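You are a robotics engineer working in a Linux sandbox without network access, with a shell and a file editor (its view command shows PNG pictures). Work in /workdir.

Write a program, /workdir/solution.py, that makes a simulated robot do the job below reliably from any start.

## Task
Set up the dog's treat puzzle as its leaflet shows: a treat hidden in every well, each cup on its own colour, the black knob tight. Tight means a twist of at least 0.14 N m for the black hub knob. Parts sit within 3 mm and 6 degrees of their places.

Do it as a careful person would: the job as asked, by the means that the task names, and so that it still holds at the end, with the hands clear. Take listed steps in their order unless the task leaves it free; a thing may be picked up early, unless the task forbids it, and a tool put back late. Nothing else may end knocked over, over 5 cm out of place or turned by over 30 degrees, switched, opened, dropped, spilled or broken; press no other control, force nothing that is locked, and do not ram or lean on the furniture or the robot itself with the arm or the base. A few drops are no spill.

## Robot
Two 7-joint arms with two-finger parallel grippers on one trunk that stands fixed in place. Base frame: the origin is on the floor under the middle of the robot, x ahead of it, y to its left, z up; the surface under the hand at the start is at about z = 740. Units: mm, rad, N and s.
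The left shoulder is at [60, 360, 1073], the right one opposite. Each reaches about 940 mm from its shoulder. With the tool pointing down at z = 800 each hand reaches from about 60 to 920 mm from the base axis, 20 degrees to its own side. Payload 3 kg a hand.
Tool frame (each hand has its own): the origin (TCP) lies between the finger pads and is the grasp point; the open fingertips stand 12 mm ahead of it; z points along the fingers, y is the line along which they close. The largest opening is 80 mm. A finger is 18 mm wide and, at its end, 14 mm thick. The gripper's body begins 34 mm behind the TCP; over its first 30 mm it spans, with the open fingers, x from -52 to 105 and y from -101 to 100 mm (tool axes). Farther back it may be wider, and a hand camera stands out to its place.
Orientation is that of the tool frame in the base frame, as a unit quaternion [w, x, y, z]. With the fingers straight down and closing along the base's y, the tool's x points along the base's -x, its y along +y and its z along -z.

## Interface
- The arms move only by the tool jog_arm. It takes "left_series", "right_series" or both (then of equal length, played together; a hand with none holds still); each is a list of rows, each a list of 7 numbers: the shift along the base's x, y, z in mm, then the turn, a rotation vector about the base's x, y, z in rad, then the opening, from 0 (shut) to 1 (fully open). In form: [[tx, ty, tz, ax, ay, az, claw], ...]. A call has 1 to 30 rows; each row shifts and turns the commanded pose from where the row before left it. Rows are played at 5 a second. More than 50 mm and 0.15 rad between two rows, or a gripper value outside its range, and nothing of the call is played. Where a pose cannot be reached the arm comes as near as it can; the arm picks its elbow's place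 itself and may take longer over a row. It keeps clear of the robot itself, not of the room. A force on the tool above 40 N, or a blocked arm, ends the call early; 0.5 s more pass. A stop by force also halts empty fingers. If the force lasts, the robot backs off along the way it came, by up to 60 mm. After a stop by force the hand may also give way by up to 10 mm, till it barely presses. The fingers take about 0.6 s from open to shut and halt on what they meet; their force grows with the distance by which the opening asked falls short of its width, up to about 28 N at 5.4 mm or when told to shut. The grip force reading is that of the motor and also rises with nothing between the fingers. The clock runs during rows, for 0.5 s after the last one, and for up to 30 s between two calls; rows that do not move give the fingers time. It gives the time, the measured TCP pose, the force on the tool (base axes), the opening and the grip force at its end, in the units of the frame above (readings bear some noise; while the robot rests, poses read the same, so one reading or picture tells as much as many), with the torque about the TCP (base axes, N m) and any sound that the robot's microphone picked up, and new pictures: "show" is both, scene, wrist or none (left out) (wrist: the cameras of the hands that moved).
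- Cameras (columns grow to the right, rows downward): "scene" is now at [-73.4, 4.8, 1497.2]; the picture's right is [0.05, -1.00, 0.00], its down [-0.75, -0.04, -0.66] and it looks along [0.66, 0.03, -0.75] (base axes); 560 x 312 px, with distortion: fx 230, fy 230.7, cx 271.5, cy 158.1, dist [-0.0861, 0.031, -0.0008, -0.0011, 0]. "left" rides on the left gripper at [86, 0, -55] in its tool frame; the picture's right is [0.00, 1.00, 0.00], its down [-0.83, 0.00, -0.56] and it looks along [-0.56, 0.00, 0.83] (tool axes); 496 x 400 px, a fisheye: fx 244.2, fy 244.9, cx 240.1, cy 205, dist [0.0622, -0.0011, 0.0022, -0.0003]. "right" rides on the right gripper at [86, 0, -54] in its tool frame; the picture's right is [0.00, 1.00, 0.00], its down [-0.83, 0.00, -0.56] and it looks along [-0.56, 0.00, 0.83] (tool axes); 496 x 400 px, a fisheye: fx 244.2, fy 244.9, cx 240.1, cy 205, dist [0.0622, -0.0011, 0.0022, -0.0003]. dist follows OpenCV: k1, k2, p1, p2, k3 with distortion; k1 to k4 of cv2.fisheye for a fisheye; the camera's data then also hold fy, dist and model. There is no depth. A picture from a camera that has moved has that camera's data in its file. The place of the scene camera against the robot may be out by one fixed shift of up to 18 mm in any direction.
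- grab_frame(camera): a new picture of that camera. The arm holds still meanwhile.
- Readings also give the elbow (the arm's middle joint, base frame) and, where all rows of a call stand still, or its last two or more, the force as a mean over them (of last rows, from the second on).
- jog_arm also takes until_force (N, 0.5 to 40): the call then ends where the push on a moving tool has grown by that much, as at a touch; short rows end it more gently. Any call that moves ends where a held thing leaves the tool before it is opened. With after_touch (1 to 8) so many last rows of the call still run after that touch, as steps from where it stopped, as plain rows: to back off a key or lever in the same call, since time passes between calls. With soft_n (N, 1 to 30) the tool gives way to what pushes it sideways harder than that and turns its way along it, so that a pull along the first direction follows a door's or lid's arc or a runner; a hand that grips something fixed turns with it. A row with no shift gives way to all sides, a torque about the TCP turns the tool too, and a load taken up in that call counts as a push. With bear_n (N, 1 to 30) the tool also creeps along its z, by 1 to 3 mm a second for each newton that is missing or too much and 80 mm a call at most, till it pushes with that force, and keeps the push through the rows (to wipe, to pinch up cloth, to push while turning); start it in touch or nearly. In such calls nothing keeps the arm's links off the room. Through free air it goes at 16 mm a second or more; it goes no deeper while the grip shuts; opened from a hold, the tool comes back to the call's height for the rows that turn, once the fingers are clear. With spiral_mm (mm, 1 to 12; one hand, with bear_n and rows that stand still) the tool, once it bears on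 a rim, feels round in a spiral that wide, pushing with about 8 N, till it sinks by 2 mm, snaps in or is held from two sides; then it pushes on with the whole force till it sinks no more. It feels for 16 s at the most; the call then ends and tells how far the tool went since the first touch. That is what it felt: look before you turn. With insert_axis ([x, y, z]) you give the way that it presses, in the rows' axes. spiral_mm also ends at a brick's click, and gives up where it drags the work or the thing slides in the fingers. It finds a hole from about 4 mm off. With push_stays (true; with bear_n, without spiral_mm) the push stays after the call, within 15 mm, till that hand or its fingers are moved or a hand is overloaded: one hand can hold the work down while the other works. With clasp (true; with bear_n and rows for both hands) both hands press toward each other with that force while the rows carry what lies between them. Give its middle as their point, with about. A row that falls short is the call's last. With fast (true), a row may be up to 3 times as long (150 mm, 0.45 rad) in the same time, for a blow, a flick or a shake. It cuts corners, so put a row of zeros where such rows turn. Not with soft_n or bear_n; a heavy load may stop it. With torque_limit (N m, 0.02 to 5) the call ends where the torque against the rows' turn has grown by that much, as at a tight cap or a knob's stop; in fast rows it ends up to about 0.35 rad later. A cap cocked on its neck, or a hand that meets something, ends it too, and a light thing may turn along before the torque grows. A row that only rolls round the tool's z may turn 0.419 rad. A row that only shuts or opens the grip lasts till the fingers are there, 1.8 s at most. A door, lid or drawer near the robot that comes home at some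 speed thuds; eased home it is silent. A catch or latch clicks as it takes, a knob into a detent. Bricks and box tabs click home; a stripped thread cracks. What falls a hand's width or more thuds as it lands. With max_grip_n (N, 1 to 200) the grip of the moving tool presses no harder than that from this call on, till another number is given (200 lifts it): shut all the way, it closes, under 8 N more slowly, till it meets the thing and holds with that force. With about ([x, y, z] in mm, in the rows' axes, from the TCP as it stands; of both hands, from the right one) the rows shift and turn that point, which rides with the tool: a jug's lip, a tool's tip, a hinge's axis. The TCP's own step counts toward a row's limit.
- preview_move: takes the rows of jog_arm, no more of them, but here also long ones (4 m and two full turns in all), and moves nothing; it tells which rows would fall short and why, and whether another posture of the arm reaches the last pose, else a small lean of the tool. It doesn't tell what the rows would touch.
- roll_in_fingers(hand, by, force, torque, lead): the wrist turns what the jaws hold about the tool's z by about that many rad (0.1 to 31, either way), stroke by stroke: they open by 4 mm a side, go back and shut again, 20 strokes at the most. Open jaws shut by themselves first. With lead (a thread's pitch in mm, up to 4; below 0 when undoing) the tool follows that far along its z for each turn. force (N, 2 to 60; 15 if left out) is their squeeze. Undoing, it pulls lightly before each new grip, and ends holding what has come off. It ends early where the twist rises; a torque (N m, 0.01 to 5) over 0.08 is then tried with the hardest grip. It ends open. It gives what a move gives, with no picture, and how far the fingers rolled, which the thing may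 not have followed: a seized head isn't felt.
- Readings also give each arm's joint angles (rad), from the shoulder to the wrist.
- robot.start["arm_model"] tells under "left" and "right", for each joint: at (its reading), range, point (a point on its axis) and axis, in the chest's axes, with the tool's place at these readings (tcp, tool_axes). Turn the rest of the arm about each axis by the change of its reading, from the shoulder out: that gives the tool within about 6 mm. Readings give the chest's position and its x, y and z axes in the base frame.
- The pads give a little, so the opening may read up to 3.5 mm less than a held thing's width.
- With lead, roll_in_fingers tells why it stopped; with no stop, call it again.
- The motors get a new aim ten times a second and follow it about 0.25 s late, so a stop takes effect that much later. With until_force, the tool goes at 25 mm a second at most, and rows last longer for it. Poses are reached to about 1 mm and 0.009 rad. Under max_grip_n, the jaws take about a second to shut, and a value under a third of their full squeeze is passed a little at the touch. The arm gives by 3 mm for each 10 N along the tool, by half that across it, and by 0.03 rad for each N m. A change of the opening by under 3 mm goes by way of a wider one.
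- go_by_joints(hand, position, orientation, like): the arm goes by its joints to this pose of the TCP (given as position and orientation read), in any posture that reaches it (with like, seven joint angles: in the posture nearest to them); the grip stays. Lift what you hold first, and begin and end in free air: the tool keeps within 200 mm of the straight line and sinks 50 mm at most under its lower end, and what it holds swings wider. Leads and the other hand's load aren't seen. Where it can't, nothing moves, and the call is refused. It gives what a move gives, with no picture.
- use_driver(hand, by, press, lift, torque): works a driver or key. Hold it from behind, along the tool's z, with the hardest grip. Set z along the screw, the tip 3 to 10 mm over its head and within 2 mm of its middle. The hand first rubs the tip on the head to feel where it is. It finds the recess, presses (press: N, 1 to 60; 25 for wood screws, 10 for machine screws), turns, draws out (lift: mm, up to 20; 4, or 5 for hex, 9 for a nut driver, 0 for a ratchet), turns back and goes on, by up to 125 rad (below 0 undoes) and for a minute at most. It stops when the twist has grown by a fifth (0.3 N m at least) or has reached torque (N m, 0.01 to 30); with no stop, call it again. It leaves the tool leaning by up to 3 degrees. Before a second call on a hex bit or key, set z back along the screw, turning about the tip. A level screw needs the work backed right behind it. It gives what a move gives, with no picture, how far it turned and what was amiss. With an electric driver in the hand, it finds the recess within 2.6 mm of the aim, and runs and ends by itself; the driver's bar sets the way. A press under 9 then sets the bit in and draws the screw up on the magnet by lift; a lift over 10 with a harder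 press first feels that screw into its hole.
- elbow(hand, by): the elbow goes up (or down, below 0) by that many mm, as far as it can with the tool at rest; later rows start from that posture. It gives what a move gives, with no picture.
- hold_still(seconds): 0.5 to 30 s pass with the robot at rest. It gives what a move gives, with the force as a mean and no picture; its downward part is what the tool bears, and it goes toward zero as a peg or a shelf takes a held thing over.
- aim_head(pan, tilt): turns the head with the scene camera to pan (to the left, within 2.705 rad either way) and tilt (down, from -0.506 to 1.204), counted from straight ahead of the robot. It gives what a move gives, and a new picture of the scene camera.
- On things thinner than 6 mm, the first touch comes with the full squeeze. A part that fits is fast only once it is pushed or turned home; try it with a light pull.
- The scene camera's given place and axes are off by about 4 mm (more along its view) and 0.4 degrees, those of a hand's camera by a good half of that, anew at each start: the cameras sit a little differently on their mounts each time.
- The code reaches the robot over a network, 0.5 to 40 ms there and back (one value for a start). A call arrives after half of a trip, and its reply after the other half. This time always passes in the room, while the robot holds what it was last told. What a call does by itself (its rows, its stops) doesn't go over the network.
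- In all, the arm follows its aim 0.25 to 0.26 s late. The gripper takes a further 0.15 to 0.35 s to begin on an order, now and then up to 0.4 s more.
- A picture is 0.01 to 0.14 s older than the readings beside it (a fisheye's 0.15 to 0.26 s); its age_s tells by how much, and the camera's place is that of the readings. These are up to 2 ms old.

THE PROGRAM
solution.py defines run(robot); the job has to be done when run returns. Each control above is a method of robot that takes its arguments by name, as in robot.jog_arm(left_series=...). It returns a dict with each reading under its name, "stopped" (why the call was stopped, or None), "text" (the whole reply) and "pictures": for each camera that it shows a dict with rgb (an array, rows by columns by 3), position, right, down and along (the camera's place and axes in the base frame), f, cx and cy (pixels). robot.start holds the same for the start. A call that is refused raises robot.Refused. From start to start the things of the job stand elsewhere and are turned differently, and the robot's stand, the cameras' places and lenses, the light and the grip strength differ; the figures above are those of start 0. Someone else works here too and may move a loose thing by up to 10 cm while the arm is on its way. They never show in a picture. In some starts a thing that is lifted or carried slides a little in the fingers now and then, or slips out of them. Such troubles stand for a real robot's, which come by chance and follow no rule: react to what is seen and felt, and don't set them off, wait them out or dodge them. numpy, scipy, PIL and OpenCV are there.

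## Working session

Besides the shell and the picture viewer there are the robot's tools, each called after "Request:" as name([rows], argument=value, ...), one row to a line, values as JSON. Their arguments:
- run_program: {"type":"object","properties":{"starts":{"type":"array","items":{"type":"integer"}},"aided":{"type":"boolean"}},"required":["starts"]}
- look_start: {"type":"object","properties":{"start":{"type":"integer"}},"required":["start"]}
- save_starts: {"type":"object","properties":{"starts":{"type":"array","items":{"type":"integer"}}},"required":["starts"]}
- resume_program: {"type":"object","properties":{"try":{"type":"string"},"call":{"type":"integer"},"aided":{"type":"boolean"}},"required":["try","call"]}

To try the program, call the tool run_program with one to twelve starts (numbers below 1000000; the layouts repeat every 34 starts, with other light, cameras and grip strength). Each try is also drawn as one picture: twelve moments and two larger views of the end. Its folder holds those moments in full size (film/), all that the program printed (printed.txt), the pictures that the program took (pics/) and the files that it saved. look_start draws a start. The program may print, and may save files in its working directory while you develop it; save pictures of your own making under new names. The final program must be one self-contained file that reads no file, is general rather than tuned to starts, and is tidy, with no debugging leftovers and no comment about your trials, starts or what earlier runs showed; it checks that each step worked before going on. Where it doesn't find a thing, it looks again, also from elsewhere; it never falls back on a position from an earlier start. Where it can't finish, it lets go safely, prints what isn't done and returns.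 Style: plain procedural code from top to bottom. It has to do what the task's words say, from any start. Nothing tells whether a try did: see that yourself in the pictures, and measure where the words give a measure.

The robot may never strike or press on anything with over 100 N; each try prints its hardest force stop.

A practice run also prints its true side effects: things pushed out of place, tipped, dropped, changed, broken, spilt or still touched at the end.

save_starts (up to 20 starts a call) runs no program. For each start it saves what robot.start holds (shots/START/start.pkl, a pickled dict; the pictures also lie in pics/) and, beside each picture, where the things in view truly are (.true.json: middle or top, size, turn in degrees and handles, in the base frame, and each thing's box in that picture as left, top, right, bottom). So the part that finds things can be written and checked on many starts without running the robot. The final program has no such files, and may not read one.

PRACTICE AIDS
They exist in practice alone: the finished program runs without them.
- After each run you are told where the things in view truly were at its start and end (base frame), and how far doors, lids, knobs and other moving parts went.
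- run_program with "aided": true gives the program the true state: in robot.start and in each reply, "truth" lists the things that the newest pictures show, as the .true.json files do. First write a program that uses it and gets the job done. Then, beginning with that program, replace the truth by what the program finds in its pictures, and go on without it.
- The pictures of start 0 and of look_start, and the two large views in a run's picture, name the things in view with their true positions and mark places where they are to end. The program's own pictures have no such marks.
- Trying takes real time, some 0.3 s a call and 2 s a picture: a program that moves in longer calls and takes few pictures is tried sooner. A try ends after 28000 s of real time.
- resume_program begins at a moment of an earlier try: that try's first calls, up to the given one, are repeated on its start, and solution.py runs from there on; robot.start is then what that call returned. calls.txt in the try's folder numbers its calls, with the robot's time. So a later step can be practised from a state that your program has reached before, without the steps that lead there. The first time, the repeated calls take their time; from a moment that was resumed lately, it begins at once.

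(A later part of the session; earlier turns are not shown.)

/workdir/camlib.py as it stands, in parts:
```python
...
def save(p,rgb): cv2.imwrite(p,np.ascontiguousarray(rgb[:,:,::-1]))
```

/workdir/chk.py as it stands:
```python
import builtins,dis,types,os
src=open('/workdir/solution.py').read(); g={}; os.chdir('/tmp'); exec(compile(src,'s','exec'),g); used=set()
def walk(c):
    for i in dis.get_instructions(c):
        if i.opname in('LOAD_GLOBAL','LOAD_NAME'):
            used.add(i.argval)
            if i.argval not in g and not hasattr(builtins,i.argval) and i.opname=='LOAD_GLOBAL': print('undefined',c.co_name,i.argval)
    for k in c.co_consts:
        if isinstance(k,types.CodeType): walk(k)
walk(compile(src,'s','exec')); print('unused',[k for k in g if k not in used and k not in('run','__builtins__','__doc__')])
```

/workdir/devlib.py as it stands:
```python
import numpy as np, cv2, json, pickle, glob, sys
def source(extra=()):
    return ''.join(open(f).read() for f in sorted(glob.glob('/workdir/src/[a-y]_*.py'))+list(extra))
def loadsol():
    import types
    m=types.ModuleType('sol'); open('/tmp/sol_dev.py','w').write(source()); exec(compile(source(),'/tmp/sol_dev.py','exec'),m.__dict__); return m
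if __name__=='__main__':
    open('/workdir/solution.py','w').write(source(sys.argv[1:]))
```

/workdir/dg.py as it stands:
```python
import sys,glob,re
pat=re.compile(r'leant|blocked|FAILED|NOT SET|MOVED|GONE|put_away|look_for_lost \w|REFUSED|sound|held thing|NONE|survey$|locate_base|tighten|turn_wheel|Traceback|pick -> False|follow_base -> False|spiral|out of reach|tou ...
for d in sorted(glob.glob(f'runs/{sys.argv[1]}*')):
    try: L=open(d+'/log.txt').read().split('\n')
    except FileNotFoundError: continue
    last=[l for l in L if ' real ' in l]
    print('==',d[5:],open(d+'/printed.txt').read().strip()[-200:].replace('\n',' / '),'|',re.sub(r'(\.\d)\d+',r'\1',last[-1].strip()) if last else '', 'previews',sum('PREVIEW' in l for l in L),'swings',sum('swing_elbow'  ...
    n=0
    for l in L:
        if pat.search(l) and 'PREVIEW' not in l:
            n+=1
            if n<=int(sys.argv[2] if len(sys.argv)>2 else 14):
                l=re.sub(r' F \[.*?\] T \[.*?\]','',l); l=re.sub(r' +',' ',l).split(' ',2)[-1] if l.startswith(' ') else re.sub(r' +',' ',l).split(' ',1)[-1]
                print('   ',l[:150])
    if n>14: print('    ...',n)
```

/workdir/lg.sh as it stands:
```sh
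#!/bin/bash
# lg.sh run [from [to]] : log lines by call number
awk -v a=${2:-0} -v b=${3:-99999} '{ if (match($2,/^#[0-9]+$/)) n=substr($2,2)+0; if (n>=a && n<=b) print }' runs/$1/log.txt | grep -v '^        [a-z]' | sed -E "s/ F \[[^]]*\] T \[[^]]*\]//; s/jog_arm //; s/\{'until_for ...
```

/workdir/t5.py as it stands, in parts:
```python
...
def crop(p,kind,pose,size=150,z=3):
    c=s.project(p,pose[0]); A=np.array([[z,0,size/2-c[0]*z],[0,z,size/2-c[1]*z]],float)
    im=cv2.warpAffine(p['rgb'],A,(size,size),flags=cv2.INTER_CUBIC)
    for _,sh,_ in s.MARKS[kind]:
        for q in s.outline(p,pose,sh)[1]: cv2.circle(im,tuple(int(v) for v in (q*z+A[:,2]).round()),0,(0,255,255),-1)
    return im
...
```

```bash
cd /workdir && python3 -c "
from PIL import Image
a=Image.open('shots/33/pics/000_scene.png').convert('RGB'); a.crop((200,0,420,170)).resize((1100,850),Image.BICUBIC).save('view/v.png')"; grep -n -B2 -A12 "bring peg" runs/018_start67/log.txt | sed -E 's/ +/ /g' | cut -c1-220 | sed -n 18,60p
```

```text
165- 658.9 #510 make_plan -> NONE
166- 688.9 #516 inspect -> right peg([ 248.8 -258.6 -14. ] l0 y0.0) s1.97 err[0.1 0.8 0. ] t0 y78.0
167- 688.9 #516 make_plan -> NONE
168: 688.9 #516 bring peg [ 12 -95 6] barred 0
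169- 688.9 #516 make_plan -> NONE
170- 712.0 #522 inspect -> right peg([ 248.8 -258.7 -14. ] l0 y0.0) s2.00 err[0.1 0.7 0. ] t0 y78.0
171- 712.0 #522 make_plan -> NONE
172: 712.0 #522 bring peg [ 12 -95 6] barred 0
173- 712.0 #522 make_plan -> NONE
174- 741.7 #528 inspect -> right peg([ 248.7 -258.9 -14. ] l0 y0.0) s1.99 err[0. 0.5 0. ] t0 y78.0
175- 741.7 #528 make_plan -> NONE
176: 741.7 #528 bring peg [ 12 -95 6] barred 0
177- 741.7 #528 make_plan -> NONE
178- 769.9 #534 inspect -> right peg([ 248.7 -258.8 -14. ] l0 y0.0) s1.98 err[-0.1 0.6 0. ] t0 y78.0
179- 769.9 #534 make_plan -> NONE
180: 769.9 #534 bring peg [ 12 -95 6] barred 0
181- 769.9 #534 make_plan -> NONE
182- 790.0 #540 inspect -> right peg([ 248.6 -258.9 -14. ] l0 y0.0) s1.97 err[-0.1 0.5 0. ] t0 y78.0
183- 790.0 #540 make_plan -> NONE
184: 790.0 #540 bring peg [ 12 -95 6] barred 0
185- 790.0 #540 make_plan -> NONE
186- 819.4 #546 inspect -> right peg([ 248.9 -258.4 -14. ] l0 y0.0) s1.98 err[0.2 1. 0. ] t0 y78.0
187- 819.4 #546 make_plan -> NONE
188: 819.4 #546 bring peg [ 12 -95 6] barred 0
189- 819.4 #546 make_plan -> NONE
190- 851.2 #552 inspect -> right peg([ 248.7 -258.6 -14. ] l0 y0.0) s2.00 err[-0. 0.7 0. ] t0 y78.0
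191- 851.2 #552 make_plan -> NONE
192: 851.2 #552 bring peg [ 12 -95 6] barred 0
193- 851.2 #552 make_plan -> NONE
194- 878.8 #558 inspect -> right peg([ 248.7 -258.5 -14. ] l0 y0.0) s1.99 err[0. 0.8 0. ] t0 y78.0
195- 878.8 #558 make_plan -> NONE
196: 878.8 #558 bring peg [ 12 -95 6] barred 0
197- 878.8 #558 make_plan -> NONE
198- 911.9 #564 inspect -> right peg([ 248.8 -258.5 -14. ] l0 y0.0) s2.01 err[0.1 0.9 0. ] t0 y78.0
199- 911.9 #564 make_plan -> NONE
200: 911.9 #564 bring peg [ 12 -95 6] barred 0
201- 911.9 #564 make_plan -> NONE
202- 939.6 #570 inspect -> right peg([ 248.7 -258.5 -14. ] l0 y0.0) s1.97 err[-0. 0.9 0. ] t0 y78.0
203- 939.6 #570 make_plan -> NONE
204: 939.6 #570 bring peg [ 12 -95 6] barred 0
205- 939.6 #570 make_plan -> NONE
206- 969.6 #576 inspect -> right peg([ 248.7 -258.6 -14. ] l0 y0.0) s2.00 err[0. 0.7 0. ] t0 y78.0
207- 969.6 #576 make_plan -> NONE
```

View /workdir/view/v.png

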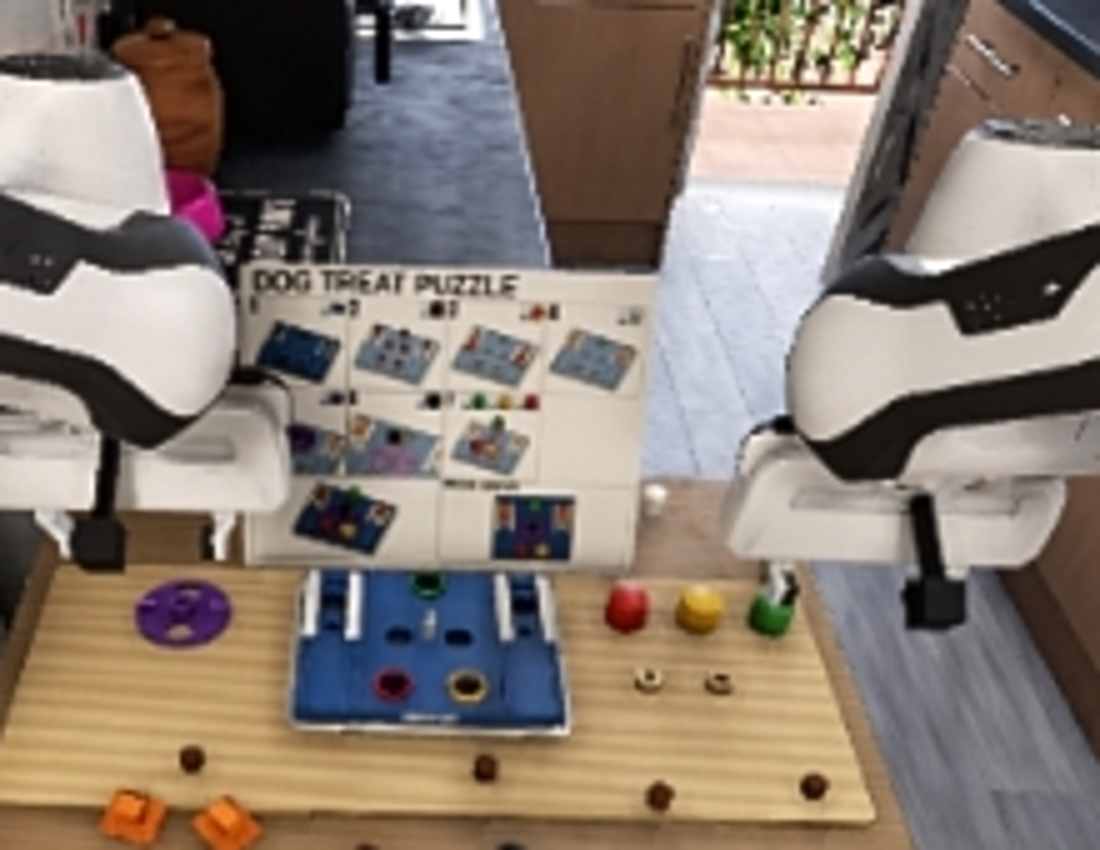

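```bash
cd /workdir && python3 devlib.py && python3 chk.py && awk 'length>120' solution.py | head -3; python3 devlib.py src/z_dev.py
```

```text
unused []
```

Request:
run_program(starts=[204,206,175,179,185,187,188,190,199,200,201,182], aided=true)

```text
start 204: the program ran to its end; ended at 1269 s after 795 calls; force stops 0; side effects: none; picture: runs/024_start204/film.png
truly, at the start (base frame, mm): liver treat middle [369.0, 18.0, 748.0], turned 26.0 degrees; liver treat middle [504.0, -88.0, 757.0], turned -47.0 degrees; liver treat middle [446.0, 48.0, 751.0], turned -89.0 degrees; liver treat middle [404.0, 114.0, 748.0], turned -31.0 degrees; liver treat middle [477.0, 184.0, 757.0], turned -15.0 degrees; liver treat middle [475.0, 318.0, 757.0], turned -25.0 degrees; liver treat middle [478.0, 94.0, 757.0], turned 144.0 degrees; red hiding cup middle [808.0, -280.0, 762.0], turned 22.0 degrees; yellow hiding cup middle [720.0, -178.0, 766.0], turned -90.0 degrees; green hiding cup middle [880.0, -207.0, 757.0], turned -149.0 degrees; orange sliding cover middle [384.0, 255.0, 755.0], turned 160.0 degrees; white locking peg middle [498.0, -183.0, 771.0], turned -158.0 degrees; orange sliding cover middle [585.0, 397.0, 764.0], turned -90.0 degrees; white locking peg middle [484.0, -139.0, 771.0], turned 2.0 degrees; purple spinner wheel middle [710.0, 352.0, 759.0], turned -90.0 degrees; black hub knob middle [416.0, -25.0, 749.0], turned 2.0 degrees
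truly, at the end (base frame, mm): red hiding cup middle [584.0, 138.0, 793.0], turned 125.0 degrees; yellow hiding cup middle [583.0, 70.0, 793.0], turned -91.0 degrees; green hiding cup middle [729.0, 101.0, 793.0], turned -150.0 degrees; orange sliding cover middle [703.0, 7.0, 791.0], turned -91.0 degrees; white locking peg middle [664.0, 7.0, 782.0], turned -99.0 degrees; orange sliding cover middle [706.0, 196.0, 791.0], turned -91.0 degrees; white locking peg middle [668.0, 197.0, 782.0], turned 61.0 degrees; purple spinner wheel middle [654.0, 103.0, 786.0], turned -91.0 degrees; black hub knob middle [654.0, 103.0, 806.0], turned 17.0 degrees
The puzzle is set up.

start 206: the program ran to its end; ended at 1480 s after 978 calls; force stops 0; side effects: none; picture: runs/024_start206/film.png
truly, at the start (base frame, mm): liver treat middle [562.0, -86.0, 757.0], turned 64.0 degrees; liver treat middle [542.0, 286.0, 757.0], turned -27.0 degrees; liver treat middle [575.0, -179.0, 757.0], turned -1.0 degrees; liver treat middle [572.0, -290.0, 757.0], turned -45.0 degrees; liver treat middle [433.0, 122.0, 748.0], turned 166.0 degrees; liver treat middle [559.0, 53.0, 757.0], turned 92.0 degrees; liver treat middle [449.0, 45.0, 748.0], turned 138.0 degrees; red hiding cup middle [539.0, -17.0, 766.0], turned 45.0 degrees; yellow hiding cup middle [770.0, -228.0, 766.0], turned -90.0 degrees; green hiding cup middle [770.0, -303.0, 766.0], turned -90.0 degrees; orange sliding cover middle [535.0, 228.0, 764.0], turned -179.0 degrees; white locking peg middle [828.0, -363.0, 762.0], turned -15.0 degrees; orange sliding cover middle [535.0, 368.0, 764.0], turned 27.0 degrees; white locking peg middle [496.0, -150.0, 762.0], turned -39.0 degrees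; purple spinner wheel middle [760.0, 302.0, 759.0], turned -90.0 degrees; black hub knob middle [845.0, -207.0, 756.0], turned 174.0 degrees
truly, at the end (base frame, mm): liver treat middle [779.0, 51.0, 767.0], turned -29.0 degrees; liver treat middle [633.0, 85.0, 767.0], turned -15.0 degrees; liver treat middle [633.0, 18.0, 767.0], turned 166.0 degrees; red hiding cup middle [634.0, 85.0, 793.0], turned 105.0 degrees; yellow hiding cup middle [632.0, 18.0, 793.0], turned -90.0 degrees; green hiding cup middle [778.0, 51.0, 793.0], turned -105.0 degrees; orange sliding cover middle [754.0, 146.0, 791.0], turned -90.0 degrees; white locking peg middle [715.0, -44.0, 782.0], turned -31.0 degrees; orange sliding cover middle [753.0, -44.0, 791.0], turned 90.0 degrees; white locking peg middle [715.0, 146.0, 782.0], turned 21.0 degrees; purple spinner wheel middle [704.0, 51.0, 786.0], turned -89.0 degrees; black hub knob middle [703.0, 51.0, 806.0], turned 65.0 degrees
The puzzle is set up.

start 175: the program ran to its end; ended at 1351 s after 866 calls; force stops 0; side effects: none; picture: runs/024_start175/film.png
truly, at the start (base frame, mm): liver treat middle [484.0, 236.0, 757.0], turned 31.0 degrees; liver treat middle [498.0, 391.0, 757.0], turned 4.0 degrees; liver treat middle [492.0, -61.0, 757.0], turned -96.0 degrees; liver treat middle [446.0, -114.0, 751.0], turned 92.0 degrees; liver treat middle [383.0, 40.0, 748.0], turned -52.0 degrees; liver treat middle [446.0, -51.0, 748.0], turned -7.0 degrees; liver treat middle [446.0, -237.0, 752.0], turned 85.0 degrees; red hiding cup middle [720.0, -153.0, 766.0], turned -90.0 degrees; yellow hiding cup middle [804.0, -313.0, 763.0], turned 127.0 degrees; green hiding cup middle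 [720.0, -303.0, 766.0], turned -90.0 degrees; orange sliding cover middle [328.0, 112.0, 755.0], turned 41.0 degrees; white locking peg middle [449.0, 9.0, 762.0], turned -103.0 degrees; orange sliding cover middle [585.0, 347.0, 764.0], turned -90.0 degrees; white locking peg middle [379.0, -33.0, 762.0], turned -109.0 degrees; purple spinner wheel middle [710.0, 302.0, 759.0], turned -90.0 degrees; black hub knob middle [783.0, -233.0, 757.0], turned -113.0 degrees
truly, at the end (base frame, mm): red hiding cup middle [585.0, 86.0, 793.0], turned -30.0 degrees; yellow hiding cup middle [584.0, 17.0, 793.0], turned 174.0 degrees; green hiding cup middle [730.0, 51.0, 793.0], turned -105.0 degrees; orange sliding cover middle [704.0, -43.0, 791.0], turned 90.0 degrees; white locking peg middle [666.0, 147.0, 782.0], turned -42.0 degrees; orange sliding cover middle [705.0, 147.0, 791.0], turned -90.0 degrees; white locking peg middle [666.0, -43.0, 782.0], turned -49.0 degrees; purple spinner wheel middle [654.0, 51.0, 786.0], turned -91.0 degrees; black hub knob middle [654.0, 52.0, 806.0], turned -96.0 degrees
The puzzle is set up.

start 179: the program ran to its end; ended at 1433 s after 874 calls; force stops 0; side effects: none; picture: runs/024_start179/film.png
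truly, at the start (base frame, mm): liver treat middle [595.0, 101.0, 757.0], turned 61.0 degrees; liver treat middle [461.0, 140.0, 748.0], turned 90.0 degrees; liver treat middle [576.0, 171.0, 757.0], turned 92.0 degrees; liver treat middle [545.0, -7.0, 748.0], turned 41.0 degrees; liver treat middle [508.0, 146.0, 748.0], turned -5.0 degrees; liver treat middle [547.0, 44.0, 751.0], turned -90.0 degrees; liver treat middle [614.0, -27.0, 757.0], turned -58.0 degrees; red hiding cup middle [903.0, -182.0, 763.0], turned 73.0 degrees; yellow hiding cup middle [592.0, -167.0, 766.0], turned -92.0 degrees; green hiding cup middle [820.0, -203.0, 766.0], turned -90.0 degrees; orange sliding cover middle [537.0, 278.0, 760.0], turned -52.0 degrees; white locking peg middle [579.0, -115.0, 771.0], turned -105.0 degrees; orange sliding cover middle [545.0, 349.0, 761.0], turned -80.0 degrees; white locking peg middle [725.0, -133.0, 771.0], turned -90.0 degrees; purple spinner wheel middle [810.0, 402.0, 759.0], turned -90.0 degrees; black hub knob middle [545.0, -65.0, 749.0], turned 119.0 degrees
truly, at the end (base frame, mm): red hiding cup middle [685.0, 186.0, 793.0], turned 60.0 degrees; yellow hiding cup middle [683.0, 119.0, 793.0], turned -122.0 degrees; green hiding cup middle [830.0, 151.0, 793.0], turned -31.0 degrees; orange sliding cover middle [805.0, 246.0, 791.0], turned 90.0 degrees; white locking peg middle [766.0, 57.0, 782.0], turned -45.0 degrees; orange sliding cover middle [804.0, 57.0, 791.0], turned -90.0 degrees; white locking peg middle [767.0, 247.0, 782.0], turned -46.0 degrees; purple spinner wheel middle [754.0, 153.0, 786.0], turned -89.0 degrees; black hub knob middle [754.0, 152.0, 806.0], turned 63.0 degrees
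The puzzle is set up.

start 185: the program ran to its end; ended at 1208 s after 774 calls; force stops 0; side effects: none; picture: runs/024_start185/film.png
truly, at the start (base frame, mm): liver treat middle [441.0, 121.0, 748.0], turned -99.0 degrees; liver treat middle [534.0, 333.0, 757.0], turned -137.0 degrees; liver treat middle [558.0, -114.0, 757.0], turned -65.0 degrees; liver treat middle [459.0, -28.0, 748.0], turned -121.0 degrees; liver treat middle [573.0, -217.0, 757.0], turned -82.0 degrees; liver treat middle [496.0, -176.0, 748.0], turned 24.0 degrees; liver treat middle [471.0, 54.0, 748.0], turned -124.0 degrees; red hiding cup middle [770.0, -103.0, 766.0], turned -90.0 degrees; yellow hiding cup middle [921.0, -208.0, 757.0], turned 95.0 degrees; green hiding cup middle [854.0, -164.0, 763.0], turned 167.0 degrees; orange sliding cover middle [395.0, 265.0, 755.0], turned -158.0 degrees; white locking peg middle [675.0, -113.0, 771.0], turned -90.0 degrees; orange sliding cover middle [635.0, 397.0, 764.0], turned -90.0 degrees; white locking peg middle [520.0, -222.0, 771.0], turned 45.0 degrees; purple spinner wheel middle [502.0, 213.0, 758.0], turned -156.0 degrees; black hub knob middle [500.0, -111.0, 754.0], turned 50.0 degrees
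truly, at the end (base frame, mm): red hiding cup middle [632.0, 135.0, 793.0], turned -30.0 degrees; yellow hiding cup middle [632.0, 66.0, 793.0], turned 140.0 degrees; green hiding cup middle [778.0, 102.0, 793.0], turned -171.0 degrees; orange sliding cover middle [752.0, 6.0, 791.0], turned -90.0 degrees; white locking peg middle [714.0, 196.0, 782.0], turned -39.0 degrees; orange sliding cover middle [752.0, 196.0, 791.0], turned -90.0 degrees; white locking peg middle [713.0, 6.0, 782.0], turned 104.0 degrees; purple spinner wheel middle [701.0, 101.0, 786.0], turned -90.0 degrees; black hub knob middle [702.0, 101.0, 806.0], turned -20.0 degrees
The puzzle is set up.

start 187: the program ran to its end; ended at 1208 s after 809 calls; force stops 0; side effects: none; picture: runs/024_start187/film.png
truly, at the start (base frame, mm): liver treat middle [487.0, 216.0, 757.0], turned 60.0 degrees; liver treat middle [414.0, -25.0, 748.0], turned 65.0 degrees; liver treat middle [505.0, 262.0, 757.0], turned 111.0 degrees; liver treat middle [481.0, -130.0, 757.0], turned -47.0 degrees; liver treat middle [491.0, 15.0, 757.0], turned 160.0 degrees; liver treat middle [474.0, 79.0, 757.0], turned -56.0 degrees; liver treat middle [423.0, 111.0, 748.0], turned 29.0 degrees; red hiding cup middle [720.0, -203.0, 766.0], turned -90.0 degrees; yellow hiding cup middle [807.0, -269.0, 762.0], turned 78.0 degrees; green hiding cup middle [788.0, -333.0, 766.0], turned 177.0 degrees; orange sliding cover middle [340.0, 65.0, 755.0], turned -90.0 degrees; white locking peg middle [398.0, -82.0, 762.0], turned -79.0 degrees; orange sliding cover middle [585.0, 297.0, 764.0], turned -90.0 degrees; white locking peg middle [476.0, -315.0, 771.0], turned -95.0 degrees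; purple spinner wheel middle [710.0, 252.0, 759.0], turned -90.0 degrees; black hub knob middle [489.0, -218.0, 757.0], turned -179.0 degrees
truly, at the end (base frame, mm): liver treat middle [729.0, 2.0, 767.0], turned 30.0 degrees; liver treat middle [585.0, 36.0, 767.0], turned 83.0 degrees; liver treat middle [585.0, -32.0, 767.0], turned -25.0 degrees; red hiding cup middle [585.0, 35.0, 793.0], turned -31.0 degrees; yellow hiding cup middle [584.0, -32.0, 793.0], turned 139.0 degrees; green hiding cup middle [729.0, 2.0, 793.0], turned 162.0 degrees; orange sliding cover middle [704.0, -94.0, 791.0], turned 90.0 degrees; white locking peg middle [666.0, 97.0, 782.0], turned 27.0 degrees; orange sliding cover middle [704.0, 96.0, 791.0], turned -90.0 degrees; white locking peg middle [666.0, -94.0, 782.0], turned -110.0 degrees; purple spinner wheel middle [654.0, 2.0, 786.0], turned -93.0 degrees; black hub knob middle [654.0, 2.0, 806.0], turned -143.0 degrees
The puzzle is set up.

start 188: the program ran to its end; ended at 1215 s after 783 calls; force stops 0; side effects: none; picture: runs/024_start188/film.png
truly, at the start (base frame, mm): liver treat middle [498.0, 371.0, 757.0], turned 89.0 degrees; liver treat middle [395.0, 92.0, 748.0], turned -13.0 degrees; liver treat middle [369.0, 139.0, 748.0], turned -149.0 degrees; liver treat middle [443.0, -81.0, 748.0], turned -172.0 degrees; liver treat middle [509.0, 305.0, 757.0], turned -34.0 degrees; liver treat middle [477.0, 28.0, 757.0], turned 25.0 degrees; liver treat middle [469.0, 187.0, 757.0], turned -110.0 degrees; red hiding cup middle [805.0, -286.0, 762.0], turned 44.0 degrees; yellow hiding cup middle [492.0, -280.0, 766.0], turned 93.0 degrees; green hiding cup middle [720.0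, -303.0, 766.0], turned -90.0 degrees; orange sliding cover middle [585.0, 267.0, 764.0], turned -90.0 degrees; white locking peg middle [465.0, -158.0, 771.0], turned 178.0 degrees; orange sliding cover middle [443.0, 313.0, 761.0], turned 115.0 degrees; white locking peg middle [793.0, -366.0, 762.0], turned 134.0 degrees; purple spinner wheel middle [710.0, 302.0, 759.0], turned -90.0 degrees; black hub knob middle [516.0, -148.0, 757.0], turned 179.0 degrees
truly, at the end (base frame, mm): red hiding cup middle [583.0, 86.0, 793.0], turned 163.0 degrees; yellow hiding cup middle [583.0, 17.0, 793.0], turned 93.0 degrees; green hiding cup middle [729.0, 51.0, 793.0], turned -105.0 degrees; orange sliding cover middle [704.0, 146.0, 791.0], turned -90.0 degrees; white locking peg middle [665.0, 147.0, 782.0], turned -110.0 degrees; orange sliding cover middle [703.0, -44.0, 791.0], turned 90.0 degrees; white locking peg middle [666.0, -44.0, 782.0], turned 119.0 degrees; purple spinner wheel middle [653.0, 52.0, 786.0], turned -90.0 degrees; black hub knob middle [653.0, 51.0, 806.0], turned -167.0 degrees
The puzzle is set up.

start 190: the program ran to its end; ended at 1239 s after 808 calls; force stops 0; side effects: none; picture: runs/024_start190/film.png
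truly, at the start (base frame, mm): liver treat middle [495.0, 65.0, 757.0], turned 17.0 degrees; liver treat middle [366.0, -29.0, 748.0], turned -65.0 degrees; liver treat middle [371.0, 58.0, 748.0], turned -36.0 degrees; liver treat middle [383.0, 173.0, 748.0], turned 148.0 degrees; liver treat middle [496.0, -161.0, 757.0], turned -24.0 degrees; liver treat middle [489.0, -74.0, 757.0], turned -139.0 degrees; liver treat middle [466.0, -213.0, 757.0], turned -33.0 degrees; red hiding cup middle [805.0, -292.0, 762.0], turned -166.0 degrees; yellow hiding cup middle [720.0, -228.0, 766.0], turned -90.0 degrees; green hiding cup middle [720.0, -303.0, 766.0], turned -90.0 degrees; orange sliding cover middle [449.0, 204.0, 762.0], turned -76.0 degrees; white locking peg middle [377.0, -83.0, 762.0], turned 98.0 degrees; orange sliding cover middle [471.0, 289.0, 764.0], turned 20.0 degrees; white locking peg middle [445.0, -49.0, 762.0], turned 82.0 degrees; purple spinner wheel middle [710.0, 302.0, 759.0], turned -90.0 degrees; black hub knob middle [505.0, -279.0, 757.0], turned -8.0 degrees
truly, at the end (base frame, mm): red hiding cup middle [585.0, 87.0, 793.0], turned -31.0 degrees; yellow hiding cup middle [584.0, 17.0, 793.0], turned -90.0 degrees; green hiding cup middle [729.0, 51.0, 793.0], turned -60.0 degrees; orange sliding cover middle [704.0, 147.0, 791.0], turned -90.0 degrees; white locking peg middle [666.0, -44.0, 782.0], turned -147.0 degrees; orange sliding cover middle [704.0, -43.0, 791.0], turned 90.0 degrees; white locking peg middle [666.0, 147.0, 782.0], turned 172.0 degrees; purple spinner wheel middle [654.0, 51.0, 786.0], turned -91.0 degrees; black hub knob middle [654.0, 52.0, 806.0], turned 16.0 degrees
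The puzzle is set up.

start 199: the program ran to its end; ended at 1196 s after 767 calls; force stops 0; side effects: none; picture: runs/024_start199/film.png
truly, at the start (base frame, mm): liver treat middle [544.0, 195.0, 757.0], turned 74.0 degrees; liver treat middle [418.0, 95.0, 748.0], turned 49.0 degrees; liver treat middle [560.0, 408.0, 757.0], turned -9.0 degrees; liver treat middle [423.0, 234.0, 748.0], turned -179.0 degrees; liver treat middle [454.0, -31.0, 748.0], turned -167.0 degrees; liver treat middle [550.0, 139.0, 757.0], turned -107.0 degrees; liver treat middle [513.0, -125.0, 757.0], turned -94.0 degrees; red hiding cup middle [770.0, -53.0, 766.0], turned -90.0 degrees; yellow hiding cup middle [770.0, -128.0, 766.0], turned -90.0 degrees; green hiding cup middle [770.0, -203.0, 766.0], turned -90.0 degrees; orange sliding cover middle [495.0, 261.0, 761.0], turned -55.0 degrees; white locking peg middle [463.0, 41.0, 762.0], turned -161.0 degrees; orange sliding cover middle [635.0, 447.0, 764.0], turned -90.0 degrees; white locking peg middle [559.0, -139.0, 771.0], turned -131.0 degrees; purple spinner wheel middle [760.0, 402.0, 759.0], turned -90.0 degrees; black hub knob middle [534.0, -31.0, 757.0], turned -40.0 degrees
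truly, at the end (base frame, mm): red hiding cup middle [635.0, 186.0, 793.0], turned -45.0 degrees; yellow hiding cup middle [633.0, 118.0, 793.0], turned -90.0 degrees; green hiding cup middle [781.0, 151.0, 793.0], turned -120.0 degrees; orange sliding cover middle [755.0, 246.0, 791.0], turned 90.0 degrees; white locking peg middle [717.0, 247.0, 782.0], turned -71.0 degrees; orange sliding cover middle [755.0, 57.0, 791.0], turned -90.0 degrees; white locking peg middle [716.0, 57.0, 782.0], turned -72.0 degrees; purple spinner wheel middle [705.0, 152.0, 786.0], turned -90.0 degrees; black hub knob middle [705.0, 152.0, 806.0], turned -171.0 degrees
The puzzle is set up.

start 200: the program ran to its end; ended at 2199 s after 1205 calls; force stops 0; side effects: none; picture: runs/024_start200/film.png
truly, at the start (base frame, mm): liver treat middle [436.0, 148.0, 748.0], turned 26.0 degrees; liver treat middle [523.0, 107.0, 757.0], turned -1.0 degrees; liver treat middle [514.0, 224.0, 757.0], turned -90.0 degrees; liver treat middle [377.0, 93.0, 748.0], turned 174.0 degrees; liver treat middle [453.0, 56.0, 748.0], turned -178.0 degrees; liver treat middle [523.0, -203.0, 757.0], turned -80.0 degrees; liver treat middle [558.0, -329.0, 757.0], turned -52.0 degrees; red hiding cup middle [859.0, -371.0, 762.0], turned 34.0 degrees; yellow hiding cup middle [770.0, -278.0, 766.0], turned -90.0 degrees; green hiding cup middle [770.0, -353.0, 766.0], turned -90.0 degrees; orange sliding cover middle [456.0, -28.0, 755.0], turned 62.0 degrees; white locking peg middle [457.0, -216.0, 762.0], turned -147.0 degrees; orange sliding cover middle [635.0, 297.0, 764.0], turned -90.0 degrees; white locking peg middle [870.0, -287.0, 762.0], turned -30.0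 degrees; purple spinner wheel middle [760.0, 252.0, 759.0], turned -90.0 degrees; black hub knob middle [540.0, -268.0, 757.0], turned -25.0 degrees
truly, at the end (base frame, mm): liver treat middle [780.0, 1.0, 767.0], turned -34.0 degrees; liver treat middle [634.0, -33.0, 767.0], turned 144.0 degrees; red hiding cup middle [635.0, 36.0, 793.0], turned 152.0 degrees; yellow hiding cup middle [634.0, -33.0, 793.0], turned -75.0 degrees; green hiding cup middle [780.0, 1.0, 793.0], turned -105.0 degrees; orange sliding cover middle [755.0, -93.0, 791.0], turned 90.0 degrees; white locking peg middle [716.0, -93.0, 782.0], turned 47.0 degrees; orange sliding cover middle [755.0, 97.0, 791.0], turned -90.0 degrees; white locking peg middle [716.0, 96.0, 782.0], turned -60.0 degrees; purple spinner wheel middle [704.0, 1.0, 786.0], turned -90.0 degrees; black hub knob middle [704.0, 2.0, 806.0], turned -10.0 degrees
The puzzle is set up.

start 201: the program ran to its end; ended at 1220 s after 801 calls; force stops 0; side effects: none; picture: runs/024_start201/film.png
truly, at the start (base frame, mm): liver treat middle [468.0, 232.0, 757.0], turned -111.0 degrees; liver treat middle [342.0, 165.0, 748.0], turned 155.0 degrees; liver treat middle [481.0, -157.0, 757.0], turned 15.0 degrees; liver treat middle [385.0, 80.0, 748.0], turned 25.0 degrees; liver treat middle [465.0, 189.0, 757.0], turned -70.0 degrees; liver treat middle [485.0, -277.0, 757.0], turned -118.0 degrees; liver treat middle [415.0, -155.0, 748.0], turned 87.0 degrees; red hiding cup middle [720.0, -153.0, 766.0], turned -90.0 degrees; yellow hiding cup middle [720.0, -228.0, 766.0], turned -90.0 degrees; green hiding cup middle [720.0, -303.0, 766.0], turned -90.0 degrees; orange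 sliding cover middle [845.0, 320.0, 755.0], turned -150.0 degrees; white locking peg middle [804.0, -254.0, 762.0], turned 128.0 degrees; orange sliding cover middle [482.0, 282.0, 764.0], turned 82.0 degrees; white locking peg middle [322.0, -95.0, 762.0], turned 118.0 degrees; purple spinner wheel middle [710.0, 302.0, 759.0], turned -90.0 degrees; black hub knob middle [461.0, -89.0, 757.0], turned -107.0 degrees
truly, at the end (base frame, mm): red hiding cup middle [585.0, 85.0, 793.0], turned -30.0 degrees; yellow hiding cup middle [585.0, 16.0, 793.0], turned -90.0 degrees; green hiding cup middle [729.0, 52.0, 793.0], turned -106.0 degrees; orange sliding cover middle [703.0, -43.0, 791.0], turned -90.0 degrees; white locking peg middle [666.0, -44.0, 782.0], turned 68.0 degrees; orange sliding cover middle [705.0, 146.0, 791.0], turned 90.0 degrees; white locking peg middle [666.0, 146.0, 782.0], turned -165.0 degrees; purple spinner wheel middle [654.0, 52.0, 786.0], turned -90.0 degrees; black hub knob middle [654.0, 51.0, 806.0], turned -90.0 degrees
The puzzle is set up.

start 182: the program ran to its end; ended at 1225 s after 797 calls; force stops 0; side effects: none; picture: runs/024_start182/film.png
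truly, at the start (base frame, mm): liver treat middle [514.0, 55.0, 757.0], turned 174.0 degrees; liver treat middle [556.0, 55.0, 757.0], turned -61.0 degrees; liver treat middle [444.0, 76.0, 748.0], turned 140.0 degrees; liver treat middle [450.0, 146.0, 748.0], turned 168.0 degrees; liver treat middle [527.0, -220.0, 757.0], turned 90.0 degrees; liver treat middle [563.0, -303.0, 757.0], turned 120.0 degrees; liver treat middle [468.0, -163.0, 748.0], turned -14.0 degrees; red hiding cup middle [770.0, -203.0, 766.0], turned -90.0 degrees; yellow hiding cup middle [900.0, -305.0, 757.0], turned 63.0 degrees; green hiding cup middle [513.0, -286.0, 766.0], turned 1.0 degrees; orange sliding cover middle [428.0, -1.0, 755.0], turned -155.0 degrees; white locking peg middle [675.0, -213.0, 771.0], turned -90.0 degrees; orange sliding cover middle [503.0, 267.0, 762.0], turned -177.0 degrees; white locking peg middle [545.0, -73.0, 771.0], turned 61.0 degrees; purple spinner wheel middle [760.0, 252.0, 759.0], turned -90.0 degrees; black hub knob middle [408.0, -133.0, 749.0], turned -46.0 degrees
truly, at the end (base frame, mm): liver treat middle [635.0, -34.0, 767.0], turned 154.0 degrees; liver treat middle [636.0, 35.0, 767.0], turned 180.0 degrees; red hiding cup middle [635.0, 34.0, 793.0], turned -30.0 degrees; yellow hiding cup middle [635.0, -33.0, 793.0], turned 108.0 degrees; green hiding cup middle [780.0, 1.0, 793.0], turned 61.0 degrees; orange sliding cover middle [755.0, -94.0, 791.0], turned 90.0 degrees; white locking peg middle [717.0, -94.0, 782.0], turned -120.0 degrees; orange sliding cover middle [754.0, 95.0, 791.0], turned 90.0 degrees; white locking peg middle [715.0, 95.0, 782.0], turned 121.0 degrees; purple spinner wheel middle [704.0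, 1.0, 786.0], turned -90.0 degrees; black hub knob middle [704.0, 1.0, 806.0], turned -15.0 degrees
The puzzle is set up.
```

```bash
cd /workdir && python3 dg.py 024 30 | grep -v "unwind [lr]" | cut -c1-175
```

```text
== 024_start175 The puzzle is set up. | 1351.0 #866 real 2221.4 cpu 303.8 room 35.1 previews 0 swings 2 relays 1
    #216 > jog_arm {} [-30.6 -26.9 66.2] w 0.0 | STOP stopped in row 14 (left hand): the held thing left the tool; the commanded pose is now the measured 
    #216 travel -> FAILED left ([ -0. -28.4 67.1] l0 y-74.9) ([-30.6 -26.9 66.2] l0 y-74.9) [0.721, 0.635, -0.204, 1.787, 0.182, 0.745, -0.885]
    #216 look_for_lost left
    #528 inspect -> left GONE peg([-225.1 -47.7 -18.9] l56 y19.2) s1.40 err[-19. -4.3 -4.9] t0 y-103.0
== 024_start179 The puzzle is set up. | 1432.9 #874 real 2267.6 cpu 301.6 room 59.8 previews 0 swings 1 relays 2
    #469 > jog_arm {'bear_n': 5, 'spiral_mm': 2.5, 'insert_axis': [0, 0, -1]} [-47.7 -95.1 25.1] w 17.3 | None the left tool went since the first touch: [
    #634 turn_wheel 7.6
== 024_start182 The puzzle is set up. | 1225.1 #797 real 2075.0 cpu 232.2 room 17.7 previews 0 swings 5 relays 0
    #395 > jog_arm {'bear_n': 5, 'spiral_mm': 2.5, 'insert_axis': [0, 0, -1]} [-52.1 92.7 24.8] w 17.2 | None the right tool went since the first touch: [
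    #736 > jog_arm {'bear_n': 5, 'spiral_mm': 2.5, 'insert_axis': [0, 0, -1]} [-70.9 -36.2 27.1] w 41.3 | STOP the right tool went since the first touch: 
== 024_start185 The puzzle is set up. | 1207.8 #774 real 1996.8 cpu 235.9 room 25.0 previews 0 swings 2 relays 0
== 024_start187 The puzzle is set up. | 1207.9 #809 real 2048.5 cpu 234.8 room 30.6 previews 0 swings 6 relays 0
    #302 > jog_arm {} [-156.9 43.6 67.5] w 0.0 | STOP stopped in row 8 (right hand): the held thing left the tool; the commanded pose is now the measured 
    #302 travel -> FAILED right ([-68.6 -33.7 67.4] l0 y74.9) ([-156.9 43.6 67.5] l0 y108.0) [0.405, 0.51, 0.344, 2.037, -0.276, 0.641, -0.953]
    #302 look_for_lost right
    #611 turn_wheel -4.8
== 024_start188 The puzzle is set up. | 1214.6 #783 real 2047.9 cpu 249.2 room 33.1 previews 0 swings 4 relays 0
    #126 still_there -> MOVED [99 99 0] fill0.00 err[-23.2 -95.3 -0.1] t0 y25.0
    #126 pick -> False w40.5 None
    #132 inspect -> left GONE treat([-177.9 -23.9 -19. ] l0 y0.0) s2.05 err[-23.2 -95.3 -0.1] t0 y25.0
    #444 > jog_arm {'bear_n': 5, 'spiral_mm': 2.5, 'insert_axis': [0, 0, -1]} [-56.5 -95.3 26.3] w 17.3 | None the left tool went since the first touch: [
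== 024_start190 The puzzle is set up. | 1239.0 #808 real 2084.9 cpu 245.9 room 22.2 previews 0 swings 5 relays 0
== 024_start199 The puzzle is set up. | 1196.2 #767 real 2023.9 cpu 232.5 room 44.4 previews 0 swings 4 relays 0
== 024_start200 The puzzle is set up. | 2198.7 #1205 real 3477.6 cpu 870.6 room 14.4 previews 0 swings 11 relays 2
    #475 > jog_arm {} [-98.3 -35.7 87.4] w 0.2 | STOP stopped in row 13 (left hand): the held thing left the tool; the commanded pose is now the measured 
    #475 travel -> FAILED left ([12.2 94.8 86.7] l0 y-29.9) ([-98.3 -35.7 87.4] l0 y-61.2) [0.419, 0.646, 0.236, 1.709, -0.19, 0.81, -0.328]
    #475 look_for_lost left
    #571 > jog_arm {'bear_n': 5, 'spiral_mm': 2.5, 'insert_axis': [0, 0, -1]} [ 3.6 -100. 37.9] w 0.0 | STOP the right tool went since the first touch: [-
    #571 insert -> INSERT FAILED
    #571 look_for_lost right
    #585 make_plan -> NONE
    #591 make_plan -> NONE
    #591 make_plan -> NONE
    #597 make_plan -> NONE
    #597 make_plan -> NONE
    #603 make_plan -> NONE
    #603 make_plan -> NONE
    #612 make_plan -> NONE
    #612 make_plan -> NONE
    #621 make_plan -> NONE
    #621 make_plan -> NONE
    #627 make_plan -> NONE
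    #627 make_plan -> NONE
    #636 make_plan -> NONE
    #636 make_plan -> NONE
    #642 make_plan -> NONE
    #642 make_plan -> NONE
    #648 make_plan -> NONE
    #648 make_plan -> NONE
    #663 inspect -> right GONE peg([ 12.4 -88.7 16. ] l42 y-89.2) s1.78 err[-0.2 0.2 -2.1] t138 y55.0
    #663 survey
    #732 inspect -> right GONE peg([-444.4 140.3 -14.3] l32 y-22.5) s1.51 err[-457. 45.3 -20.4] t0 y-60.0
    #732 survey
    ... 45
== 024_start201 The puzzle is set up. | 1219.9 #801 real 2036.4 cpu 230.2 room 23.3 previews 0 swings 4 relays 0
    #373 inspect -> left GONE cover([-173.5 229.6 -12. ] l0 y-7.7) s2.06 err[-84.4 24.9 -0.2] t0 y81.0
== 024_start204 The puzzle is set up. | 1268.8 #795 real 2060.1 cpu 259.6 room 52.8 previews 0 swings 6 relays 1
== 024_start206 The puzzle is set up. | 1479.5 #978 real 2258.2 cpu 252.5 room 33.1 previews 0 swings 6 relays 2
    #436 still_there -> MOVED [64 79 3] fill0.00 err[-69.9 13.9 -0. ] t0 y22.0
    #436 pick -> False w35.8 None
    #442 inspect -> left GONE cover([-169.9 316.5 -12. ] l0 y117.6) s1.91 err[-69.9 13.9 -0. ] t0 y22.0
    #465 > jog_arm {'bear_n': 5, 'spiral_mm': 2.5, 'insert_axis': [0, 0, -1]} [-51.5 -95.1 28. ] w 17.3 | STOP the left tool went since the first touch: [
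    #578 > jog_arm {'bear_n': 5, 'spiral_mm': 2.5, 'insert_axis': [0, 0, -1]} [ 10.2 -95.9 23.3] w 21.5 | STOP the right tool went since the first touch: 
    #578 insert -> INSERT FAILED
    #592 locate_base right
    #738 check -> NOT SET knob (0, 0, 30)
    #799 put_away right ([-1.9 -0.7 37. ] l0 y-0.0) ([-48.3 -15.4 13. ] l37 y30.8)
    #806 put_away -> None
```

```bash
cd /workdir && W=210 ./lg.sh 024_start200 460 1000 | grep -v -E "make_plan -> NONE|offset_of -> (treat|cover)|follow_base -> True|unwind|swing" | awk '!/bring peg/ || c++<3' | cut -c1-210 | head -70
```

```text
#463 pick -> True w22.1 [peg ([ 0.4 0. 17.7] l0 y-105.0)]
#475 > {} [-98.3 -35.7 87.4] w 0.2 | STOP stopped in row 13 (left hand): the held thing left the tool; the commanded pose is now the measured one
#475 travel -> FAILED left ([12.2 94.8 86.7] l0 y-29.9) ([-98.3 -35.7 87.4] l0 y-61.2) [0.419, 0.646, 0.236, 1.709, -0.19, 0.81, -0.328]
#475 look_for_lost left
#481 update -> 
#481 look_for_lost -> None
#481 bring peg [12 95 6] barred 0
#488 inspect -> right peg([ 165.9 -288.7 -14. ] l0 y0.0) s2.09 err[ 0.3 0.2 -0.1] t0 y-30.0
#488 make_plan -> right ([ 164.5 -289.5 3.3] l15 y30.0) o41 None
#491 still_there -> [0.1 0.1 0.7] err[0.4 0.4 0.6] t0 y-30.0 [91 91 83] fill0.98
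#497 pick -> True w21.9 [peg ([ 3. 0. 17.5] l15 y30.0)]
#503 check_hold -> ([ 2.8 0.2 17.1] l15 y30.0) pitch-15.0 err[0.3 0.1 0.9] t1 y-59.0 [48] [48] [48] [14]
#510 lower -> 0.7 ([13.3 95.8 9. ] l0 y-29.9) xy[-0.9 0.5]
#518 offset_of -> peg ([-0.2 0.3 1.8] l1 y-0.0) [94 98] fill0.99 goal-true err[-0.2 0.7 -0.1] t0 y-60.0
#518 bring peg [ 12 -95 6] barred 0
#518 make_plan -> right ([-146.8 -85.4 -8.7] l2 y54.1) o41 [([-159.9 -80.2 -15.7] l90 y120.0) [-90 90]]
#524 inspect -> right peg([-153.8 -94. -15.9] l89 y55.0) s1.94 err[ 0.6 1.9 -0. ] t87 y168.0
#524 make_plan -> right ([-147.2 -84.7 -9.8] l1 y55.0) o41 [([-159.9 -80.2 -15.7] l90 y120.0) [-90 90]]
#527 still_there -> [-0. -0.3 -0.3] err[ 0.6 1.6 -0.3] t87 y168.0 [81 79 77] fill0.94
#532 pick -> True w21.5 [peg ([10.9 0. 6.3] l90 y0.0)]
#533 put_down right ([-159.9 -80.2 -15.7] l90 y120.0) ([-159.9 -80.2 -15.7] l90 y120.0)
#535 check_hold -> ([10.8 -0.4 5.9] l91 y-0.2) pitch-89.0 err[-0.6 1.9 0.1] t86 y-118.0 [80] [74] [74] [16]
#542 lower -> 0.6 ([-159.9 -80.2 -15.7] l90 y120.0) xy[0.4 0.4]
#543 > uf2 [-165.3 -70.3 -10.4] w 21.5 TOUCH 
#545 bring peg [ 12 -95 6] barred 0
#551 inspect -> right peg([-160.3 -79.9 -16. ] l89 y120.5) s1.88 err[-0.9 2.1 -0.1] t87 y-130.0
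#551 make_plan -> right ([-168. -66.9 -8.5] l37 y120.5) o41 None
#554 still_there -> [ 0.7 -0.4 -0.6] err[-0.3 1.6 -0.7] t87 y-130.0 [76 70 78] fill0.93
#558 pick -> True w22.1 [peg ([ 7.6 0. 15.3] l52 y-0.0)]
#566 check_hold -> ([ 7.6 0. 15.3] l53 y0.0) pitch-52.5 err[-10.8 -7.3 -0.7] t41 y-161.0 [6] [8] [9] [7]
#567 > uf5 [ 5.9 -97.8 44.9] w 21.4 TOUCH 
#567 lower -> 17.6 ([ 12.7 -93.8 12. ] l0 y29.6) xy[-0.3 -0.3]
#570 > uf4 [ 5.8 -97.9 44.6] w 21.4 TOUCH 
#570 lower -> 17.3 ([ 12.7 -93.8 12. ] l0 y29.6) xy[-0.4 -0.3]
#571 > {'bear_n': 5, 'spiral_mm': 2.5, 'insert_axis': [0, 0, -1]} [ 3.6 -100. 37.9] w 0.0 | STOP the right tool went since the first touch: [-2.0, -2.2, -6.5] / stopped in row 3 (right hand): the held thing lef
#571 insert -> INSERT FAILED
#571 look_for_lost right
#585 update -> 
#585 look_for_lost -> None
#591 inspect -> right peg([ 12. -88.5 16.7] l41 y-88.3) s1.81 err[-0.6 0.4 -1.4] t138 y55.0
#597 inspect -> right peg([ 12.6 -88.5 16.6] l40 y-89.2) s1.81 err[-0. 0.5 -1.5] t138 y55.0
#603 inspect -> right peg([ 12.1 -88.8 16.2] l39 y-86.8) s1.71 err[-0.5 0.1 -1.9] t138 y55.0
#612 inspect -> right peg([ 12.3 -88.2 16.6] l42 y-90.0) s1.81 err[-0.3 0.7 -1.5] t138 y55.0
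#621 inspect -> right peg([ 12.5 -88.5 15.8] l42 y-90.1) s1.79 err[-0.1 0.4 -2.3] t138 y55.0
#627 inspect -> right peg([ 12.8 -89.1 16.5] l34 y-88.9) s1.71 err[ 0.2 -0.1 -1.6] t138 y55.0
#636 inspect -> right peg([ 12.5 -88.5 16. ] l42 y-89.8) s1.76 err[-0.1 0.5 -2.1] t138 y55.0
#642 inspect -> right peg([ 12.5 -89.2 17.2] l37 y-89.1) s1.76 err[-0.1 -0.2 -0.9] t138 y55.0
#648 inspect -> right peg([ 12.4 -88.7 16. ] l42 y-89.2) s1.78 err[-0.2 0.2 -2.1] t138 y55.0
#663 inspect -> right GONE peg([ 12.4 -88.7 16. ] l42 y-89.2) s1.78 err[-0.2 0.2 -2.1] t138 y55.0
#663 search peg
#663 survey
#725 update -> 
#725 survey -> None
#732 inspect -> right GONE peg([-444.4 140.3 -14.3] l32 y-22.5) s1.51 err[-457. 45.3 -20.4] t0 y-60.0
#732 search peg
#732 survey
#786 update -> 
#786 survey -> None
#792 offset_of -> peg ([ 2.7 -0.5 1.6] l1 y0.0) [63 37] fill0.98 goal-true err[ -0.7 -6. -12.1] t138 y55.0
#792 review
#798 offset_of -> peg ([-0.2 0.2 1.4] l0 y-0.0) [97 96] fill0.96 goal-true err[-0.9 -0.1 -0.1] t0 y-60.0
#798 offset_of -> peg None [31 21] fill0.96 goal-true err[ -0.7 -6.1 -12.1] t138 y55.0
#804 offset_of -> peg None [46 5] fill0.96 goal-true err[ -0.8 -6.6 -12.1] t138 y55.0
#815 offset_of -> peg ([-0.4 -1.5 5. ] l1 y0.0) [38 63] fill0.87 goal-true err[ -1.2 -6.5 -12.1] t138 y55.0
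#815 reseat [12 -95 6] [-0.4 -1.5 5. ]
#824 > uf4 [ 11.3 -95.1 28.2] w 20.8 TOUCH 
#824 lower -> 3.7 ([ 11.4 -95.4 6. ] l0 y-0.1) xy[-0.1 0.2]
#826 > uf4 [ 11.2 -95.1 28.6] w 20.8 TOUCH 
#826 lower -> 4.1 ([ 11.4 -95.4 6. ] l0 y-0.1) xy[-0.2 0.4]
#827 > {'bear_n': 5, 'spiral_mm': 2.5, 'insert_axis': [0, 0, -1]} [ 10.2 -94.9 27.8] w 21.1 | STOP the right tool went since the first touch: [-1.3, 0.2, -0.7] / stopped in row 3 (right hand): it sank and bears
```

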